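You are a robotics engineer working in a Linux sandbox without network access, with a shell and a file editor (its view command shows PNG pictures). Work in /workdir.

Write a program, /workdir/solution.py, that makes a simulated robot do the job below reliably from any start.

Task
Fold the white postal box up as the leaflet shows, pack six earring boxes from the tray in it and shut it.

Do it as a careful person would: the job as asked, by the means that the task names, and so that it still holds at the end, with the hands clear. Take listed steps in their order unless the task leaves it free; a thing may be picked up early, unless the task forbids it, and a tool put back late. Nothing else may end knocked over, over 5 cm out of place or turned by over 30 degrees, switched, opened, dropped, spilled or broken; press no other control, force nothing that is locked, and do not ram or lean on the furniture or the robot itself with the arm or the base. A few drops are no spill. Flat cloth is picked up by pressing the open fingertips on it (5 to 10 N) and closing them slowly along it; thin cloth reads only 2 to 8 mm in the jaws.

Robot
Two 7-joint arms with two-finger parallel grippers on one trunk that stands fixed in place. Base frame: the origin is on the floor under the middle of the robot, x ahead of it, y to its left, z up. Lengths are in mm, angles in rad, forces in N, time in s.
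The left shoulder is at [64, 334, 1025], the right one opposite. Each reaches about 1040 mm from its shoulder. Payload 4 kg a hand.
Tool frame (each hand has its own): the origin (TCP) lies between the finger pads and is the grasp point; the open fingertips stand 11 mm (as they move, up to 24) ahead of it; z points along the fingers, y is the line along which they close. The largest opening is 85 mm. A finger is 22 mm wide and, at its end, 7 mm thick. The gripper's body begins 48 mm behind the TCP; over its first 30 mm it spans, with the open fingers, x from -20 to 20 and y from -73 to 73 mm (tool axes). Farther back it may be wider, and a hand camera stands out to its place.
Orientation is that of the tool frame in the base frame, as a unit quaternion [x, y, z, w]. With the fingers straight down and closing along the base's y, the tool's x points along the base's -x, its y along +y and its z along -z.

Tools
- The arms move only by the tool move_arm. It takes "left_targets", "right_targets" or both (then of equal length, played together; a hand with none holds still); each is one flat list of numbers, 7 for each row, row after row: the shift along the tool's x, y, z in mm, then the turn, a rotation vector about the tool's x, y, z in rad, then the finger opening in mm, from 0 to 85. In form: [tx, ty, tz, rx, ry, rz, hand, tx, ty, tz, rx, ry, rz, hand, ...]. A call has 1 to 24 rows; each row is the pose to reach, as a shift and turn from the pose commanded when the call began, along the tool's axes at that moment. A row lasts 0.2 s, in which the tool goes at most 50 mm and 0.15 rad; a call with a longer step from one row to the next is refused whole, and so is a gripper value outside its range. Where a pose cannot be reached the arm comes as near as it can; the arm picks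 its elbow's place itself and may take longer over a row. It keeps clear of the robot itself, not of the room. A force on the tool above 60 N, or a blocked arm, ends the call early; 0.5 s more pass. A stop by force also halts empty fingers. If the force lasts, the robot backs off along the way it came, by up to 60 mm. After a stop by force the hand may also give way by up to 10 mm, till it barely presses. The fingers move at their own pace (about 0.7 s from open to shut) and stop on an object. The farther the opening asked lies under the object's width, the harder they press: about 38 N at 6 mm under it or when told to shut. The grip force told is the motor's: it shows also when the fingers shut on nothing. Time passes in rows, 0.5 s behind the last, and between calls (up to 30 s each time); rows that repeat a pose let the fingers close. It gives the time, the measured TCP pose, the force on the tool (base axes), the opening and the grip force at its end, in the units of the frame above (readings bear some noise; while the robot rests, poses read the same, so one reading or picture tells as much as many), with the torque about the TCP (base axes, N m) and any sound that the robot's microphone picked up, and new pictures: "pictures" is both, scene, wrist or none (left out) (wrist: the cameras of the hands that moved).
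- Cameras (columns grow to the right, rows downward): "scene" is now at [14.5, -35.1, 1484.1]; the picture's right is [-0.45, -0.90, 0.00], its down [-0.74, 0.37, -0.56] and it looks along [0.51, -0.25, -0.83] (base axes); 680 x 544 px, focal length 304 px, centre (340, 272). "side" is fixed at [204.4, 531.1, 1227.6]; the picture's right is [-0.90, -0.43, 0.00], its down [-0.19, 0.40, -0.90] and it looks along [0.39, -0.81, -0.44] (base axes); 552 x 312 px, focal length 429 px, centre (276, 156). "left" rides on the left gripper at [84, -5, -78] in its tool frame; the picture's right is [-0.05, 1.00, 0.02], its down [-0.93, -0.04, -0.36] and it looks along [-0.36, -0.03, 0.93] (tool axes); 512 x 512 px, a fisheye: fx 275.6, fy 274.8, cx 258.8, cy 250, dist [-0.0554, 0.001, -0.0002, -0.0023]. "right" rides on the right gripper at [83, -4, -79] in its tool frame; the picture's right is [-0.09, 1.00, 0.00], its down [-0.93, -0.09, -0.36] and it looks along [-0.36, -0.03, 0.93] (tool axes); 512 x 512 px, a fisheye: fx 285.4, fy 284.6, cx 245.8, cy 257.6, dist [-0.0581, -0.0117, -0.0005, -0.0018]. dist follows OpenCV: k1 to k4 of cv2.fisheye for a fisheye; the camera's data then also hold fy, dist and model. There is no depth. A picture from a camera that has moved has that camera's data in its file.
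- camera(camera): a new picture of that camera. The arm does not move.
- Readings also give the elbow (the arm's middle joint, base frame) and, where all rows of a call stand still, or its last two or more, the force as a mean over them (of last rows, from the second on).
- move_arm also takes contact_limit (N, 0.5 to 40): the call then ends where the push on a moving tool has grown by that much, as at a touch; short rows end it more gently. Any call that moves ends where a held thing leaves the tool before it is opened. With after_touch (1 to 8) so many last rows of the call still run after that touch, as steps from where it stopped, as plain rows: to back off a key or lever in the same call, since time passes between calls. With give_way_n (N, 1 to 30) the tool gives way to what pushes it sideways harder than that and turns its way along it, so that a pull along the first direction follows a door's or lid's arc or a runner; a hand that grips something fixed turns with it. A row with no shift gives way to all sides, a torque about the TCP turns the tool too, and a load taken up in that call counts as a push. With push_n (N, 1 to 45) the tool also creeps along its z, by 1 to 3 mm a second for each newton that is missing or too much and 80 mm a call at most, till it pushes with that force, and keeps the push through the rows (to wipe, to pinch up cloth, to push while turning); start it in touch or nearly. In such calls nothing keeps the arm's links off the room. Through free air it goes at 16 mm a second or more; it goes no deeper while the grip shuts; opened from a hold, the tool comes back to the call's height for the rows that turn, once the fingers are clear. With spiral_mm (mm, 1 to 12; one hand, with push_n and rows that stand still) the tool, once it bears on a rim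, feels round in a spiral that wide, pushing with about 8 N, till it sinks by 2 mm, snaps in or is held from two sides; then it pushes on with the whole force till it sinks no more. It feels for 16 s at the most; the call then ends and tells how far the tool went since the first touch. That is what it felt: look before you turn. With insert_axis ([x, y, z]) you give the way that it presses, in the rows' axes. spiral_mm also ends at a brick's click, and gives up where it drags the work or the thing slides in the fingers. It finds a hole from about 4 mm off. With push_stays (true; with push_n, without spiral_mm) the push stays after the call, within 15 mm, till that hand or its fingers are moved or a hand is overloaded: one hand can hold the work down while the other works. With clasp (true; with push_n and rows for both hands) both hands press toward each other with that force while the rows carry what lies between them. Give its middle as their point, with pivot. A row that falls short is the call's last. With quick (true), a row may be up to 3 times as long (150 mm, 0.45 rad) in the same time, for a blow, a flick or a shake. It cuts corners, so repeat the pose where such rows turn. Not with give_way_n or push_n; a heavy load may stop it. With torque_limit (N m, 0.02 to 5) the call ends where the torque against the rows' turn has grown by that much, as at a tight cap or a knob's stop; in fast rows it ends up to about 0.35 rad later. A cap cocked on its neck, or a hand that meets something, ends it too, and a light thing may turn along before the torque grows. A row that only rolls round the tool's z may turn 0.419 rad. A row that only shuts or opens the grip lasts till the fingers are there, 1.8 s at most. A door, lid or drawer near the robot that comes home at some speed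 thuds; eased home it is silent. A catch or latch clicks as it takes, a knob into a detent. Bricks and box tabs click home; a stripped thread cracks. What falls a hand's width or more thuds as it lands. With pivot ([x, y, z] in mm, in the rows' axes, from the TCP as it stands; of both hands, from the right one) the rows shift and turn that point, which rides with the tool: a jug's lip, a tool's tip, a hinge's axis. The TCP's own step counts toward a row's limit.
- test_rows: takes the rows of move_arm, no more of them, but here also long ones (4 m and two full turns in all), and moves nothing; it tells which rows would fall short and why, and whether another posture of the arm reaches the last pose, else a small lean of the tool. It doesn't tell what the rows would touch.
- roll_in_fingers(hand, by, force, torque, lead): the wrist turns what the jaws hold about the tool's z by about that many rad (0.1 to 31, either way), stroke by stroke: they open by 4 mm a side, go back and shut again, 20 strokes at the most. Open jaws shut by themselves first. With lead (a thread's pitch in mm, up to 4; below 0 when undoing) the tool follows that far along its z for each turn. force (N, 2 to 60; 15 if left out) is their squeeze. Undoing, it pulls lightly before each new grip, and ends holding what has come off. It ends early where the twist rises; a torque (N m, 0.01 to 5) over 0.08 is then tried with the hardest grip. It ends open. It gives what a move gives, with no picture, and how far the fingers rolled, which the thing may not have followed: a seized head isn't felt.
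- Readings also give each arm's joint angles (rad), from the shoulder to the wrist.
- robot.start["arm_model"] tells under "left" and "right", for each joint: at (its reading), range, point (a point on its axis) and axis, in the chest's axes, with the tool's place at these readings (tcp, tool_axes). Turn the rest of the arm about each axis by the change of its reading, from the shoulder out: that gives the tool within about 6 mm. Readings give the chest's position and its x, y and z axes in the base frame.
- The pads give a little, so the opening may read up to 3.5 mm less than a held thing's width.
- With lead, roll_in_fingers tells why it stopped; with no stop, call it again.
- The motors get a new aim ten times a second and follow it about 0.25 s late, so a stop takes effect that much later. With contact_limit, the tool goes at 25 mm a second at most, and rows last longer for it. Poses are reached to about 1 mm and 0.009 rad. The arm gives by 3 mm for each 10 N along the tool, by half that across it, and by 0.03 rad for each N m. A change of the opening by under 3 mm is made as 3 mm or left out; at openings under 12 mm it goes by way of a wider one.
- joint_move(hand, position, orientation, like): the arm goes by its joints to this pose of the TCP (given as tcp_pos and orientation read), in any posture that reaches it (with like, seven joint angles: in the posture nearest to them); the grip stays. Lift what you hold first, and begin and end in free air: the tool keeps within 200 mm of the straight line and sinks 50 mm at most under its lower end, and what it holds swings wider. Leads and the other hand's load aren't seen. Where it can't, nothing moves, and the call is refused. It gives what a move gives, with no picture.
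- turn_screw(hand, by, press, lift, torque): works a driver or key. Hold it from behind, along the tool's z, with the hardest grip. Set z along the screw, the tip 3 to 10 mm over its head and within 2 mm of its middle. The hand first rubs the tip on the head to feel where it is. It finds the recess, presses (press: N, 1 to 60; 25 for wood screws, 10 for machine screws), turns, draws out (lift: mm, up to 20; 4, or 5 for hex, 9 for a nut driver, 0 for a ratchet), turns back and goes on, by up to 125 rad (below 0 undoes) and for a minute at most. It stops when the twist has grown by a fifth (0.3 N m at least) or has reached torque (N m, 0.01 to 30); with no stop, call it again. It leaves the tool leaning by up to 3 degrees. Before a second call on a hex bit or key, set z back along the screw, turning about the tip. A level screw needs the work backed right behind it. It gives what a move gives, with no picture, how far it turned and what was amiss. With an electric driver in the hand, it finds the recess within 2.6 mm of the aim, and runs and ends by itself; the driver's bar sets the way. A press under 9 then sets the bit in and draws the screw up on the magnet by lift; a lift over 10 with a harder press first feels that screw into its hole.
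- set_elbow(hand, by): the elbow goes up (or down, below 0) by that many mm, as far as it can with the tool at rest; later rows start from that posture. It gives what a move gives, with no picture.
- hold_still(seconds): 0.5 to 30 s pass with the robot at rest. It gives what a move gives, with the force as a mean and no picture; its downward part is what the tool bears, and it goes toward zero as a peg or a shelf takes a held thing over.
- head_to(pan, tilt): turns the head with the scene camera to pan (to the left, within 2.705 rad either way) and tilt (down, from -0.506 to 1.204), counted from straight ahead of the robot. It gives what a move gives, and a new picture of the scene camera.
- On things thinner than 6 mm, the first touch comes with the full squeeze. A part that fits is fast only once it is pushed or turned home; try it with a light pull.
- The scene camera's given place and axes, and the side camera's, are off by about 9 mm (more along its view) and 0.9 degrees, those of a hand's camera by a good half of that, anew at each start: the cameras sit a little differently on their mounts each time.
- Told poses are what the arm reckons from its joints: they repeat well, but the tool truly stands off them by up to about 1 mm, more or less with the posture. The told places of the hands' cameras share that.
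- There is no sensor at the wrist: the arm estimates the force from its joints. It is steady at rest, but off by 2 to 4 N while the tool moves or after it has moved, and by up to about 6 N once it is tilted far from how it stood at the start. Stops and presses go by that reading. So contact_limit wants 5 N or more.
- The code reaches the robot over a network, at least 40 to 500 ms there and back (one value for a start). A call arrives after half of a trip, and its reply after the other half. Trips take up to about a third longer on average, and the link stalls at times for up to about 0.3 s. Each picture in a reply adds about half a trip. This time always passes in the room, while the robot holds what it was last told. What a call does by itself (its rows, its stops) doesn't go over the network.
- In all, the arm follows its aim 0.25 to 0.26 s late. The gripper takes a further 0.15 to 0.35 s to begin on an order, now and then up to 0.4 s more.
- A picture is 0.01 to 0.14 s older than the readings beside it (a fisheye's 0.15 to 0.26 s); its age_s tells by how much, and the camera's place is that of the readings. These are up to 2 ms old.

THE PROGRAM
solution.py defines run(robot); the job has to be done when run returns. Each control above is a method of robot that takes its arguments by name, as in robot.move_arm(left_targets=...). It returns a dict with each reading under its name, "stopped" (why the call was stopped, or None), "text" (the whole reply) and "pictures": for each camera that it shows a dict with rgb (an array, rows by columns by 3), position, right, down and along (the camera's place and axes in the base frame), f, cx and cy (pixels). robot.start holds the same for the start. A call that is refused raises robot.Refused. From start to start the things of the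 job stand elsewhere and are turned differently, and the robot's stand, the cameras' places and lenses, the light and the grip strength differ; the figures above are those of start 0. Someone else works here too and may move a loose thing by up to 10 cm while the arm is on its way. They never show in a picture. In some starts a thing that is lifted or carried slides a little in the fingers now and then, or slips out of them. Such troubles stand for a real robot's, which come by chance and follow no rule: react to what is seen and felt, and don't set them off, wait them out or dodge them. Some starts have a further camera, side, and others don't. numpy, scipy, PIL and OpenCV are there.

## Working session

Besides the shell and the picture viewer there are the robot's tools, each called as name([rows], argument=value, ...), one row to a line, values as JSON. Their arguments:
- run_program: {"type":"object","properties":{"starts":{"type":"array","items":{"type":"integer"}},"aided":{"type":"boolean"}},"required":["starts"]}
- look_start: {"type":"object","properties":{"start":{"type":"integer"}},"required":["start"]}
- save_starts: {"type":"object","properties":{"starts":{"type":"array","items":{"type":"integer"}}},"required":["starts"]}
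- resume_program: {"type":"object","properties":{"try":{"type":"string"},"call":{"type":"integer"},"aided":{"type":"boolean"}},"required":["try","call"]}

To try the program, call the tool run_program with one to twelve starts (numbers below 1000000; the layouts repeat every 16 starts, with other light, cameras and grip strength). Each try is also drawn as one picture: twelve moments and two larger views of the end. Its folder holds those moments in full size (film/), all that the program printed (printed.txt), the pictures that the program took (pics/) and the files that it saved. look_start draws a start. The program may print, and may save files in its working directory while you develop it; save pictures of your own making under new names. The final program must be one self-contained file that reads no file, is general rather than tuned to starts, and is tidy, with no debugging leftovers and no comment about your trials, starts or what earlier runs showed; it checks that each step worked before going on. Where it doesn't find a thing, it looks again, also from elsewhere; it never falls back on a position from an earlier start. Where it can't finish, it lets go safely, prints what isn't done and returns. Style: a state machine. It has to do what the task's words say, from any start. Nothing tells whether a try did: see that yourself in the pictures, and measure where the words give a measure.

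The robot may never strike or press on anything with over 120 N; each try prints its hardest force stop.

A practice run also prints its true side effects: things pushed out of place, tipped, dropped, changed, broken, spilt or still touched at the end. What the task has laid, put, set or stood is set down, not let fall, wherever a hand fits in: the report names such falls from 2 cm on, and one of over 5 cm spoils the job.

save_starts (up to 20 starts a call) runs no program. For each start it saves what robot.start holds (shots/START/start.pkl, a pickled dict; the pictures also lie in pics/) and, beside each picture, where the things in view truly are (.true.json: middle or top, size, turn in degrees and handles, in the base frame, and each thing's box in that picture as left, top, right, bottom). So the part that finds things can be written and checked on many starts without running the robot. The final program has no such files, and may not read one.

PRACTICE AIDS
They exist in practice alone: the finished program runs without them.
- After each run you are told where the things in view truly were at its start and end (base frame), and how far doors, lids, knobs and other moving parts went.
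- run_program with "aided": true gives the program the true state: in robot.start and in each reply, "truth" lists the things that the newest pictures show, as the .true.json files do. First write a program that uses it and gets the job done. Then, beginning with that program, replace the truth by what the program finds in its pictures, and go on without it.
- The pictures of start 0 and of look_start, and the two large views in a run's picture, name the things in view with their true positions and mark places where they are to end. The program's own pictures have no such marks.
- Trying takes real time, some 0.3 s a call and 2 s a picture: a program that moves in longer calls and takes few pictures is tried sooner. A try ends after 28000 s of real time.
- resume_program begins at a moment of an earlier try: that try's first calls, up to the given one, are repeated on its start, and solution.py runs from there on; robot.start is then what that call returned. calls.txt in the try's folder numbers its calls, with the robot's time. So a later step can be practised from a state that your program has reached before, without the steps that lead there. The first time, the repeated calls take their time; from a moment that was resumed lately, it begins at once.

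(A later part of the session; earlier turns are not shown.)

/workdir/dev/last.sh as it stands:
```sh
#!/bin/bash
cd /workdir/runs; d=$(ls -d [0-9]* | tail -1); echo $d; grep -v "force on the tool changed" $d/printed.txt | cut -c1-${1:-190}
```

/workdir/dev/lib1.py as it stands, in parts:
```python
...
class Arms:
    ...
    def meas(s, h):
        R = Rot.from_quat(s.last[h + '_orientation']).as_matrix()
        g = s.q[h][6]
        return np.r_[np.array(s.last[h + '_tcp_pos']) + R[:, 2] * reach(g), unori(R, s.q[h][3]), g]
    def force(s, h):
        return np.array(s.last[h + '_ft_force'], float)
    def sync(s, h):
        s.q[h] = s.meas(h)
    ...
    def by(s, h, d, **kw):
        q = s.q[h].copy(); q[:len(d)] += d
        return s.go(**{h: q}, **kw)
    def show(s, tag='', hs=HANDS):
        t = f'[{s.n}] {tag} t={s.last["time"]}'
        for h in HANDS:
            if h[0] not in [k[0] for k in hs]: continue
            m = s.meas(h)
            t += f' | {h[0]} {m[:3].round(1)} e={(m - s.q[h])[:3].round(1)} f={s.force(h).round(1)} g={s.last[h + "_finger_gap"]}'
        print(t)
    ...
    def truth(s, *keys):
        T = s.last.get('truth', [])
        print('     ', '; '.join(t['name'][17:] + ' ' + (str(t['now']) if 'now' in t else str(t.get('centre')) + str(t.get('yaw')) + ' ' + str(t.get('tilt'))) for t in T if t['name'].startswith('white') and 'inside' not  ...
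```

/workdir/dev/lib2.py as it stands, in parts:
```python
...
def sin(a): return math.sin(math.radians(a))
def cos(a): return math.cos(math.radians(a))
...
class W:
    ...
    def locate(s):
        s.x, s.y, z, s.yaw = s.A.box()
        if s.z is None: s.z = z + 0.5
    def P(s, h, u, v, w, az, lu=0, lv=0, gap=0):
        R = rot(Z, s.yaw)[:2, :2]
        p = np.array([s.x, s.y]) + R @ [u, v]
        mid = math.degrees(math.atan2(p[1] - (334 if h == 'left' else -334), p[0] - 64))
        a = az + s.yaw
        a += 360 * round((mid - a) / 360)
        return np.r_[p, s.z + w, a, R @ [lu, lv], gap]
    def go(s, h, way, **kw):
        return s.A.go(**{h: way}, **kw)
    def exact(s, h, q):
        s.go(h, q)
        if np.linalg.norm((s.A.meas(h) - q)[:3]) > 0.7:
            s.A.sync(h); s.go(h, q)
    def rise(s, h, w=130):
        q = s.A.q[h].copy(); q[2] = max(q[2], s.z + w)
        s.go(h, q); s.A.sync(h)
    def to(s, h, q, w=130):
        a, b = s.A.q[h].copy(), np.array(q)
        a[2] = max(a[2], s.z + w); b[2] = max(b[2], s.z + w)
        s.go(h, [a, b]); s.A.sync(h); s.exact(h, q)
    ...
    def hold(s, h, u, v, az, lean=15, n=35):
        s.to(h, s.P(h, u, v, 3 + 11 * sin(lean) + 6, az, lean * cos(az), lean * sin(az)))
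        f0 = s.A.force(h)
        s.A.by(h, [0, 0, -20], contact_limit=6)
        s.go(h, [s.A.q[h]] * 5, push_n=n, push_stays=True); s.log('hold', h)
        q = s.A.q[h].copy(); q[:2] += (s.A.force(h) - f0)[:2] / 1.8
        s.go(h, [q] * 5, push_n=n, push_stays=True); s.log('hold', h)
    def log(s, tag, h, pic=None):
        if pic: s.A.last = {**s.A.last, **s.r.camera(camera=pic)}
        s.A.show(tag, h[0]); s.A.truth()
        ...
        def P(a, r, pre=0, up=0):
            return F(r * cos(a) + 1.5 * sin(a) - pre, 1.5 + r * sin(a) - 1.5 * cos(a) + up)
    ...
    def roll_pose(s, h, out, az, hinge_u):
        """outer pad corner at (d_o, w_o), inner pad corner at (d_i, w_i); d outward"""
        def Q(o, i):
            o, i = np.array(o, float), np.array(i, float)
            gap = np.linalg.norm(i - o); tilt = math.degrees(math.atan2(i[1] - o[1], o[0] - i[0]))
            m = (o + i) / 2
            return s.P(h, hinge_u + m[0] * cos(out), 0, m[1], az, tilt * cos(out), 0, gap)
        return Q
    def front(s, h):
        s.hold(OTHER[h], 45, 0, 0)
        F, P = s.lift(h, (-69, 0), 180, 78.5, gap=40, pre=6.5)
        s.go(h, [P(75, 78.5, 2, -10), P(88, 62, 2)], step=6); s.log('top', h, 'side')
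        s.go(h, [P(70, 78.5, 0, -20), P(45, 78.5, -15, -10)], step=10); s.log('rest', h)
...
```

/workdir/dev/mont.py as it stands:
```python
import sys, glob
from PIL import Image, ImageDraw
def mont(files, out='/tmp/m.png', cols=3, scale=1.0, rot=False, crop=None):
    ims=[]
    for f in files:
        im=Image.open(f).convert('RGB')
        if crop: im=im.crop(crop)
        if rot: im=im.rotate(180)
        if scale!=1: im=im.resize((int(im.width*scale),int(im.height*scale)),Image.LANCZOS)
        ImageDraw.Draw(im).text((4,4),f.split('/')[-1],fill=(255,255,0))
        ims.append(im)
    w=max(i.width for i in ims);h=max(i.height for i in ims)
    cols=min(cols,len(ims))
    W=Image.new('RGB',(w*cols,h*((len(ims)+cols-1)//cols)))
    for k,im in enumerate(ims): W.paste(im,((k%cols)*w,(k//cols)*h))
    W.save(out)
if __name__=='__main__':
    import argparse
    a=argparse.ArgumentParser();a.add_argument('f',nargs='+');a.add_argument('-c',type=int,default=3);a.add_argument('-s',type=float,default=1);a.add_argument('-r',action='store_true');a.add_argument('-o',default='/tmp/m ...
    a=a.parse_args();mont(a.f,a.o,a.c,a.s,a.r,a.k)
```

resume_program(try="015_start1", call=75, aided=true)

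```text
start 1: the program ran to its end; ended at 272 s after 48 calls; force stops 0; side effects: post box is still touched; picture: runs/017_start1/film.png
truly, at the start (base frame, mm): white postal box middle [412.0, -138.0, 739.0], turned -90.0 degrees; earring box middle [409.0, -324.0, 749.0], turned -1.0 degrees; white postal box inside top [414.0, -138.0, 740.0], turned -90.0 degrees; earring box middle [477.0, -338.0, 749.0], turned 33.0 degrees; earring box middle [410.0, -404.0, 749.0], turned 84.0 degrees; earring box middle [473.0, -401.0, 749.0], turned -71.0 degrees; earring box middle [570.0, -402.0, 749.0], turned -66.0 degrees; earring box middle [556.0, -318.0, 749.0], turned 87.0 degrees; white postal box left side middle [412.0, -28.0, 739.0], turned to 0.0 degrees (shut 90.0, open 0.0); white postal box left front ear middle [323.0, -29.0, 739.0], turned to 0.0 degrees (shut 90.0, open 0.0); white postal box left back ear middle [499.0, -28.0, 739.0], turned to 0.0 degrees (shut 90.0, open 0.0); white postal box front wall middle [325.0, -139.0, 739.0], turned to -0.0 degrees (shut 90.0, open 0.0); white postal box wall top middle [303.0, -139.0, 739.0], turned to -0.0 degrees (shut 90.0, open 0.0); white postal box inner wall middle [281.0, -139.0, 739.0], turned to 0.0 degrees (shut 90.0, open 0.0); white postal box back wall middle [500.0, -138.0, 739.0], turned to -0.0 degrees (shut 90.0, open 0.0); white postal box left lid wing middle [585.0, -37.0, 739.0], turned to 0.0 degrees (shut 90.0, open 0.0)
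truly, at the end (base frame, mm): white postal box middle [421.0, -101.0, 739.0], turned 0.0 degrees; earring box middle [409.0, -324.0, 749.0], turned -1.0 degrees; white postal box inside top [421.0, -99.0, 740.0], turned 0.0 degrees; earring box middle [477.0, -338.0, 749.0], turned 33.0 degrees; earring box middle [410.0, -404.0, 749.0], turned 84.0 degrees; earring box middle [473.0, -401.0, 749.0], turned -71.0 degrees; earring box middle [570.0, -402.0, 749.0], turned -66.0 degrees; earring box middle [556.0, -318.0, 749.0], turned 87.0 degrees; white postal box back wall middle [422.0, -13.0, 739.0], turned to 0.0 degrees (shut 90.0, open 0.0); white postal box inner wall middle [421.0, -166.0, 785.0], turned to 1.1 degrees (shut 90.0, open 0.0); white postal box wall top middle [421.0, -184.0, 774.0], turned to 83.7 degrees (shut 90.0, open 0.0); white postal box front wall middle [421.0, -179.0, 755.0], turned to 62.7 degrees (shut 90.0, open 0.0); white postal box left back ear middle [322.0, -13.0, 755.0], turned to 0.0 degrees (shut 90.0, open 0.0); white postal box right back ear middle [521.0, -14.0, 755.0], turned to 0.1 degrees (shut 90.0, open 0.0); white postal box left side middle [322.0, -100.0, 756.0], turned to 64.4 degrees (shut 90.0, open 0.0); white postal box right side middle [521.0, -101.0, 756.0], turned to 64.4 degrees (shut 90.0, open 0.0)
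truly, parts that move: white postal box left side turns from 90 (shut) to 0 (open) degrees: 0 at the start, 0 to 78.4 on the way, 64.4 at the end; white postal box left front ear turns from 90 (shut) to 0 (open) degrees: 0 at the start, 0 to 168.8 on the way, 163.5 at the end; white postal box left back ear turns from 90 (shut) to 0 (open) degrees: 0 at the start, 0 to 0 on the way, 0 at the end; white postal box front wall turns from 90 (shut) to 0 (open) degrees: -0 at the start, -0 to 108 on the way, 62.7 at the end; white postal box wall top turns from 90 (shut) to 0 (open) degrees: -0 at the start, -0 to 142.1 on the way, 83.7 at the end; white postal box inner wall turns from 90 (shut) to 0 (open) degrees: 0 at the start, -0.4 to 11.7 on the way, 1.1 at the end; white postal box back wall turns from 90 (shut) to 0 (open) degrees: -0 at the start, -0 to 0.1 on the way, 0 at the end; white postal box left lid wing turns from 90 (shut) to 0 (open) degrees: 0 at the start, 0 to 0 on the way, 0 at the end
5
[17] up t=242.4 | r [ 420.3 -188.6  784.4] e=[ 0.3 -0.9  0.2] f=[ 2.7 -0.4  2. ] g=40.0
       [421.0, -100.0, 739.0]0.0 0; inner wall 4.9; wall top 6.3; front wall 84.4; left front ear 87.7; right front ear 87.4
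[19] roll 30 t=245.2 | r [ 420.4 -173.5  784.7] e=[ 0.4 -0.8  0.5] f=[ 1.9 -2.4  1.7] g=40.0
       [421.0, -100.0, 739.0]0.0 0; inner wall 5.7; wall top 8.3; front wall 95.0; left front ear 109.4; right front ear 106.4
[21] roll 60 t=248.5 | r [ 420.2 -160.2  781.2] e=[ 0.2 -1.1  1.3] f=[ 2.4 -3.   3.1] g=37.6
       [421.0, -100.0, 739.0]0.0 0; wall top 12.1; inner wall 9.0; front wall 104.2; left front ear 141.6; right front ear 143.8
[23] roll 90 t=252.1 | r [ 420.3 -154.8  774.5] e=[0.3 1.6 3.2] f=[2.7 0.7 7.4] g=36.4
       [421.0, -100.0, 739.0]0.0 0; wall top 35.4; inner wall 11.3; front wall 107.2; left front ear 145.5; right front ear 145.9
[25] roll 120 t=255.1 | r [ 420.5 -153.1  768.2] e=[0.5 4.1 5.1] f=[-0.7  3.6 11.6] g=31.7
       [421.0, -101.0, 739.0]0.0 0; wall top 65.6; inner wall 9.3; front wall 107.9; left front ear 155.1; right front ear 155.1
[27] roll 150 t=258.0 | r [ 420.3 -158.7  759.6] e=[0.3 2.3 3.5] f=[0.5 3.1 6.1] g=22.0
       [421.0, -101.0, 739.0]0.0 0; wall top 116.5; front wall 100.7; inner wall 8.0; left front ear 168.6; right front ear 168.6
[29] roll 170 t=261.1 | r [ 420.4 -162.3  758.8] e=[0.4 2.5 5.7] f=[-1.5  1.7 11.5] g=16.4
       [421.0, -101.0, 739.0]0.0 0; wall top 134.9; front wall 92.4; inner wall 3.8; left front ear 165.5; right front ear 165.5
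[31] roll 180 t=264.1 | r [ 420.4 -164.3  759. ] e=[0.4 2.5 7. ] f=[-1.8  1.1 11.9] g=15.1
       [421.0, -101.0, 739.0]0.0 0; wall top 141.9; front wall 89.0; inner wall -0.4; left front ear 164.2; right front ear 164.2
[32] shut t=266.2 | r [ 420.4 -164.4  759.3] e=[0.4 2.4 7.3] f=[-1.8  0.3 13.9] g=15.1
       [421.0, -101.0, 739.0]0.0 0; wall top 142.1; front wall 88.8; inner wall -0.4; left front ear 164.1; right front ear 164.1
[33] open t=269.2 | r [ 421.2 -165.5  753.8] e=[1.2 1.4 1.8] f=[-0.1  1.4  3.3] g=30.4
       [421.0, -101.0, 739.0]0.0 0; wall top 135.1; front wall 85.1; inner wall 4.3; left front ear 163.5; right front ear 163.5
[34] up t=270.6 | r [ 420.3 -167.2  827.8] e=[0. 0. 0.] f=[ 0.2 -0.9  0.6] g=30.1
       [421.0, -101.0, 739.0]0.0 0; inner wall 1.1; wall top 83.7; front wall 62.7; left side 64.4; right side 64.4
       [421.0, -101.0, 739.0]0.0 0; inner wall 1.1; wall top 83.7; front wall 62.7; left side 64.4; right side 64.4
```

```bash
cd /workdir/dev; ./last.sh 230 | head -24; python mont.py -c 4 -s 1.5 -k 180 90 440 290 ../runs/017_start1/pics/1*_side.png
```

```text
017_start1
[5] hold t=214.2 | l [421.5 -54.2 742.2] e=[0. 0. 0.] f=[-7.5 12.8 33. ] g=0.0
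       [421.0, -100.0, 739.0]0.0 0; left side 78.4; right side 72.5; left front ear 79.0
[6] hold t=215.9 | l [421.6 -54.5 742.4] e=[0. 0. 0.] f=[-3.2  5.7 34.7] g=0.0
       [421.0, -100.0, 739.0]0.0 0; left side 78.4; right side 72.5; left front ear 79.0
[10] edge t=223.5 | r [ 420.7 -259.4  737.3] e=[ 0.7 -6.9  0.3] f=[  0.  -13.5   3.5] g=40.0
       [421.0, -100.0, 739.0]0.0 0; left side 78.4; right side 72.5
edge off 1.856191693900257
[11] lift t=228.8 | r [ 420.6 -220.   802.8] e=[ 0.6 -1.9  0.4] f=[-1.2 -5.3  6.5] g=40.0
       [421.0, -100.0, 739.0]0.0 0; inner wall 11.2; wall top 12.6; front wall 48.4; left side 78.4; left front ear 79.0
[12] top t=230.9 | r [ 420.3 -182.6  801.1] e=[ 0.3 -0.1  0.1] f=[ 1.  -1.6  3.4] g=40.0
       [421.0, -100.0, 739.0]0.0 0; inner wall 5.4; wall top 7.3; front wall 84.6; left front ear 87.8; right front ear 87.5
[13] rest t=233.6 | r [ 420.5 -251.7  783. ] e=[ 0.5  0.7 -0.5] f=[ 0.3 -1.   2.2] g=40.0
       [421.0, -100.0, 739.0]0.0 0; inner wall 1.5; wall top 1.8; front wall 41.5; left side 76.1; right side 72.5
[16] pre t=239.5 | r [ 419.9 -252.6  770.4] e=[-0.1  0.1  0.2] f=[2.9 1.2 2.1] g=40.0
       [421.0, -100.0, 739.0]0.0 0; inner wall 1.4; wall top 1.8; front wall 41.5; left side 76.1; right side 72.5
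[17] up t=242.4 | r [ 420.3 -188.6  784.4] e=[ 0.3 -0.9  0.2] f=[ 2.7 -0.4  2. ] g=40.0
       [421.0, -100.0, 739.0]0.0 0; inner wall 4.9; wall top 6.3; front wall 84.4; left front ear 87.7; right front ear 87.4
[19] roll 30 t=245.2 | r [ 420.4 -173.5  784.7] e=[ 0.4 -0.8  0.5] f=[ 1.9 -2.4  1.7] g=40.0
       [421.0, -100.0, 739.0]0.0 0; inner wall 5.7; wall top 8.3; front wall 95.0; left front ear 109.4; right front ear 106.4
[21] roll 60 t=248.5 | r [ 420.2 -160.2  781.2] e=[ 0.2 -1.1  1.3] f=[ 2.4 -3.   3.1] g=37.6
       [421.0, -100.0, 739.0]0.0 0; wall top 12.1; inner wall 9.0; front wall 104.2; left front ear 141.6; right front ear 143.8
[23] roll 90 t=252.1 | r [ 420.3 -154.8  774.5] e=[0.3 1.6 3.2] f=[2.7 0.7 7.4] g=36.4
       [421.0, -100.0, 739.0]0.0 0; wall top 35.4; inner wall 11.3; front wall 107.2; left front ear 145.5; right front ear 145.9
```

```bash
cd /workdir/dev; cat >> lib2.py <<'E'
    def chain(s, b, c1, c2, r, off=0):
        p = np.array([0, 1.5]); a = 0
        for L, t in ((37, b), (6, c1), (r, c2)):
            a += t; p = p + L * np.array([cos(a), sin(a)])
        return p + off * np.array([sin(a), -cos(a)])
    def curl(s, h, wait=20):
        az = -90 if h == 'right' else 90
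        def G(b, c1, c2, r, gap, off=0):
            d, w = s.chain(b, c1, c2, r, off)
            return s.P(h, -69 - d, 0, w, az, -(90 - b - c1 - c2), 0, gap)
        s.to(h, G(44, 2, 2, 55, 30), w=100)
        s.go(h, G(44, 2, 2, 5, 30), step=15); s.log('straddle', h, 'side')
        s.go(h, [G(44, 2, 2, 5, 0)] * 2, step=100); s.go(h, [s.A.q[h]] * 3); s.log('pinch', h, 'side')
        s.go(h, [G(44 - 26 * t, min(12, 2 + 50 * t), 2 + 88 * t, 5, 0) for t in np.linspace(0.1, 1, 10)], step=8, turn=0.08); s.log('curled', h, 'side')
        s.A.last = s.r.hold_still(seconds=wait); s.log('held', h)
        s.go(h, [G(18 + 18 * t, 12 - 10 * t, 90 - 35 * t, 5, 0) for t in np.linspace(0.25, 1, 4)], step=8, turn=0.08); s.log('eased', h)
        s.go(h, [G(36, 2, 55, 5, 25)] * 4); s.go(h, G(36, 2, 55, 55, 25)); s.A.sync(h); s.log('off', h, 'side')
    def roll(s, h):
        Q = s.roll_pose(h, 180, -90 if h == 'right' else 90, -69)
        def R(b, c1, c2, tilt, r=24, press=0, gap=None):
            i = s.chain(b, c1, c2, r, 1.5 - press)
            gap = gap or (2 - i[0]) / cos(tilt)
            return Q((i[0] + gap * cos(tilt), i[1] - gap * sin(tilt)), i)
        s.to(h, R(36, 0, 55, 30, press=-18, gap=33), w=90); s.log('pre', h, 'side')
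        for q in (R(60, 4, 66, 30, gap=33), R(78, 9, 78, 30, gap=33), R(87, 13, 85, 30, gap=33), R(88, 40, 86, 20, press=2), R(88, 60, 88, 10, press=2), R(89, 75, 89, 4, press=2), R(90, 90, 90, 0)):
            s.go(h, q, step=5); s.go(h, [q] * 2); s.log(f'roll', h, 'side')
        q[6] = 0
        s.go(h, [q] * 5); s.log('shut', h, 'side')
        q[6] = 30
        s.go(h, [q] * 5); s.log('open', h, 'side')
        s.rise(h, 90); s.log('up', h, 'side')
E
cat > e5.py <<'E'
def run(robot):
    w = W(robot); A = w.A
    w.locate()
    w.front('right')
    w.curl('right')
    w.roll('right')
    A.by('right', [0, 0, 0], pictures='both'); A.truth()
E
cat lib1.py lib2.py e5.py > ../solution.py
```

```text
(no output)
```

resume_program(try="015_start1", call=75, aided=true)

```text
start 1: the program ran to its end; ended at 311 s after 60 calls; force stops 0; side effects: post box is still touched; picture: runs/018_start1/film.png
truly, at the start (base frame, mm): white postal box middle [412.0, -138.0, 739.0], turned -90.0 degrees; earring box middle [409.0, -324.0, 749.0], turned -1.0 degrees; white postal box inside top [414.0, -138.0, 740.0], turned -90.0 degrees; earring box middle [477.0, -338.0, 749.0], turned 33.0 degrees; earring box middle [410.0, -404.0, 749.0], turned 84.0 degrees; earring box middle [473.0, -401.0, 749.0], turned -71.0 degrees; earring box middle [570.0, -402.0, 749.0], turned -66.0 degrees; earring box middle [556.0, -318.0, 749.0], turned 87.0 degrees; white postal box left side middle [412.0, -28.0, 739.0], turned to 0.0 degrees (shut 90.0, open 0.0); white postal box left front ear middle [323.0, -29.0, 739.0], turned to 0.0 degrees (shut 90.0, open 0.0); white postal box left back ear middle [499.0, -28.0, 739.0], turned to 0.0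 degrees (shut 90.0, open 0.0); white postal box front wall middle [325.0, -139.0, 739.0], turned to -0.0 degrees (shut 90.0, open 0.0); white postal box wall top middle [303.0, -139.0, 739.0], turned to -0.0 degrees (shut 90.0, open 0.0); white postal box inner wall middle [281.0, -139.0, 739.0], turned to 0.0 degrees (shut 90.0, open 0.0); white postal box back wall middle [500.0, -138.0, 739.0], turned to -0.0 degrees (shut 90.0, open 0.0); white postal box left lid wing middle [585.0, -37.0, 739.0], turned to 0.0 degrees (shut 90.0, open 0.0)
truly, at the end (base frame, mm): white postal box middle [422.0, -102.0, 739.0], turned 0.0 degrees; earring box middle [409.0, -324.0, 749.0], turned -1.0 degrees; white postal box inside top [422.0, -100.0, 740.0], turned 0.0 degrees; earring box middle [477.0, -338.0, 749.0], turned 33.0 degrees; earring box middle [410.0, -404.0, 749.0], turned 84.0 degrees; earring box middle [473.0, -401.0, 749.0], turned -71.0 degrees; earring box middle [570.0, -402.0, 749.0], turned -66.0 degrees; earring box middle [556.0, -318.0, 749.0], turned 87.0 degrees; white postal box back wall middle [422.0, -14.0, 739.0], turned to 0.0 degrees (shut 90.0, open 0.0); white postal box left back ear middle [327.0, -14.0, 757.0], turned to 0.0 degrees (shut 90.0, open 0.0); white postal box right back ear middle [519.0, -16.0, 756.0], turned to 0.1 degrees (shut 90.0, open 0.0); white postal box left side middle [326.0, -101.0, 757.0], turned to 78.3 degrees (shut 90.0, open 0.0); white postal box right side middle [519.0, -103.0, 757.0], turned to 72.5 degrees (shut 90.0, open 0.0); white postal box front wall middle [421.0, -190.0, 739.0], turned to 0.6 degrees (shut 90.0, open 0.0); white postal box left front ear middle [348.0, -171.0, 761.0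], turned to 78.9 degrees (shut 90.0, open 0.0); white postal box right front ear middle [497.0, -173.0, 763.0], turned to 77.9 degrees (shut 90.0, open 0.0)
truly, parts that move: white postal box left side turns from 90 (shut) to 0 (open) degrees: 0 at the start, 0 to 78.4 on the way, 78.3 at the end; white postal box left front ear turns from 90 (shut) to 0 (open) degrees: 0 at the start, 0 to 79 on the way, 78.9 at the end; white postal box left back ear turns from 90 (shut) to 0 (open) degrees: 0 at the start, 0 to 0 on the way, 0 at the end; white postal box front wall turns from 90 (shut) to 0 (open) degrees: -0 at the start, -0 to 0.6 on the way, 0.6 at the end; white postal box wall top turns from 90 (shut) to 0 (open) degrees: -0 at the start, -0.1 to -0 on the way, -0.1 at the end; white postal box inner wall turns from 90 (shut) to 0 (open) degrees: 0 at the start, 0 to 0 on the way, -0 at the end; white postal box back wall turns from 90 (shut) to 0 (open) degrees: -0 at the start, -0 to 0.1 on the way, 0 at the end; white postal box left lid wing turns from 90 (shut) to 0 (open) degrees: 0 at the start, 0 to 0 on the way, 0 at the end
 right front ear 77.9
[21] eased t=272.6 | r [ 420.  -205.   771.7] e=[ 0.  -0.7  2.2] f=[1.4 0.3 0.3] g=0.0
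       [421.0, -101.0, 739.0]0.0 0; front wall 0.6; left front ear 78.9; right front ear 77.9
[23] off t=275.8 | r [ 419.9 -206.4  822.2] e=[0. 0. 0.] f=[ 1.5 -0.5  0.4] g=24.8
       [421.0, -101.0, 739.0]0.0 0; front wall 0.6; left side 78.4; right side 72.5
[25] pre t=279.1 | r [ 420.2 -238.1  779.9] e=[ 0.2 -0.1 -0.5] f=[ 1.5 -0.5  1. ] g=31.1
       [421.0, -102.0, 739.0]0.0 0; front wall 0.6; left side 78.4; right side 72.5
[27] roll t=283.3 | r [ 420.3 -190.9  787.2] e=[ 0.3  0.1 -0.4] f=[2.1 0.1 0.9] g=31.1
       [421.0, -102.0, 739.0]0.0 0; front wall 0.6; left front ear 78.9; right front ear 77.9
[29] roll t=286.6 | r [ 420.3 -169.5  780.8] e=[ 0.3 -0.1  0.2] f=[1.3 0.7 0.6] g=31.1
       [422.0, -102.0, 739.0]0.0 0; front wall 0.6; left front ear 78.9; right front ear 77.9
[31] roll t=289.4 | r [ 420.3 -160.8  773.1] e=[0.3 0.2 0. ] f=[ 0.8 -0.3  0.8] g=31.1
       [422.0, -102.0, 739.0]0.0 0; front wall 0.6; left front ear 78.9; right front ear 77.9
[33] roll t=292.4 | r [ 420.5 -159.5  763. ] e=[0.5 0.4 0.5] f=[0.1 0.3 1. ] g=27.2
       [422.0, -102.0, 739.0]0.0 0; front wall 0.6; left front ear 78.9; right front ear 77.9
[35] roll t=295.8 | r [ 420.2 -162.5  757.2] e=[ 0.2 -0.  -0.1] f=[ 0.2 -0.8 -0.5] g=18.4
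       [422.0, -102.0, 739.0]0.0 0; front wall 0.6; left front ear 78.9; right front ear 77.9
[37] roll t=298.9 | r [ 420.5 -164.5  754.8] e=[0.5 0.5 0.7] f=[ 0.7  0.9 -0.6] g=13.1
       [422.0, -102.0, 739.0]0.0 0; front wall 0.6; left front ear 78.9; right front ear 77.9
[39] roll t=301.9 | r [ 420.6 -166.9  751.8] e=[ 0.6  0.2 -0.2] f=[0.8 0.9 0.1] g=8.8
       [422.0, -102.0, 739.0]0.0 0; front wall 0.6; left front ear 78.9; right front ear 77.9
[40] shut t=304.4 | r [ 420.3 -166.8  752.4] e=[0.3 0.3 0.4] f=[0.8 0.8 0.3] g=0.0
       [422.0, -102.0, 739.0]0.0 0; front wall 0.6; left front ear 78.9; right front ear 77.9
[41] open t=307.4 | r [ 420.  -166.8  752.3] e=[-0.   0.3  0.3] f=[0.9 1.1 0.4] g=30.1
       [422.0, -102.0, 739.0]0.0 0; front wall 0.6; left front ear 78.9; right front ear 77.9
[42] up t=308.9 | r [ 420.4 -167.   828.4] e=[0. 0. 0.] f=[1.2 0.1 1.1] g=30.1
       [422.0, -102.0, 739.0]0.0 0; left side 78.3; right side 72.5; front wall 0.6; left front ear 78.9; right front ear 77.9
       [422.0, -102.0, 739.0]0.0 0; left side 78.3; right side 72.5; front wall 0.6; left front ear 78.9; right front ear 77.9
```

```bash
cd /workdir/dev; ./last.sh 230 | sed -n '12,30p'; python mont.py -c 4 -s 1.5 -k 180 90 440 290 ../runs/018_start1/pics/1*_side.png
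```

```text
       [421.0, -100.0, 739.0]0.0 0; front wall 0.6; left front ear 78.9; right front ear 77.9
[13] rest t=233.0 | r [ 419.4 -252.7  783.6] e=[-0.6 -0.2  0.1] f=[-0.1  1.8  1.7] g=40.0
       [421.0, -101.0, 739.0]0.0 0; front wall 0.6; left side 78.4; right side 72.5
[17] straddle t=240.4 | r [ 420.  -203.8  772.6] e=[-0.   0.2 -0.1] f=[ 1.7 -0.3  1.8] g=30.1
       [421.0, -101.0, 739.0]0.0 0; front wall 0.6; left front ear 78.9; right front ear 77.9
[19] pinch t=243.7 | r [ 419.8 -203.5  772.6] e=[-0.2  0.5 -0.1] f=[1.9 0.1 1.8] g=0.0
       [421.0, -101.0, 739.0]0.0 0; front wall 0.6; left front ear 78.9; right front ear 77.9
   note: ['right hand out of reach, approached as far as the arm can: row 22 (row 22: the arm would meet the other arm; short by 3.0 mm and 0.087 rad)']
[20] curled t=249.2 | r [ 419.6 -208.3  759.7] e=[-0.4 -0.5  1.9] f=[ 0.5 -0.1  2.2] g=0.0
       [421.0, -101.0, 739.0]0.0 0; front wall 0.6; left front ear 78.9; right front ear 77.9
[20] held t=270.3 | r [ 419.8 -208.2  760.1] e=[-0.2 -0.4  2.3] f=[0.6 0.  2.1] g=0.0
       [421.0, -101.0, 739.0]0.0 0; front wall 0.6; left front ear 78.9; right front ear 77.9
[21] eased t=272.6 | r [ 420.  -205.   771.7] e=[ 0.  -0.7  2.2] f=[1.4 0.3 0.3] g=0.0
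       [421.0, -101.0, 739.0]0.0 0; front wall 0.6; left front ear 78.9; right front ear 77.9
[23] off t=275.8 | r [ 419.9 -206.4  822.2] e=[0. 0. 0.] f=[ 1.5 -0.5  0.4] g=24.8
       [421.0, -101.0, 739.0]0.0 0; front wall 0.6; left side 78.4; right side 72.5
[25] pre t=279.1 | r [ 420.2 -238.1  779.9] e=[ 0.2 -0.1 -0.5] f=[ 1.5 -0.5  1. ] g=31.1
       [421.0, -102.0, 739.0]0.0 0; front wall 0.6; left side 78.4; right side 72.5
[27] roll t=283.3 | r [ 420.3 -190.9  787.2] e=[ 0.3  0.1 -0.4] f=[2.1 0.1 0.9] g=31.1
```

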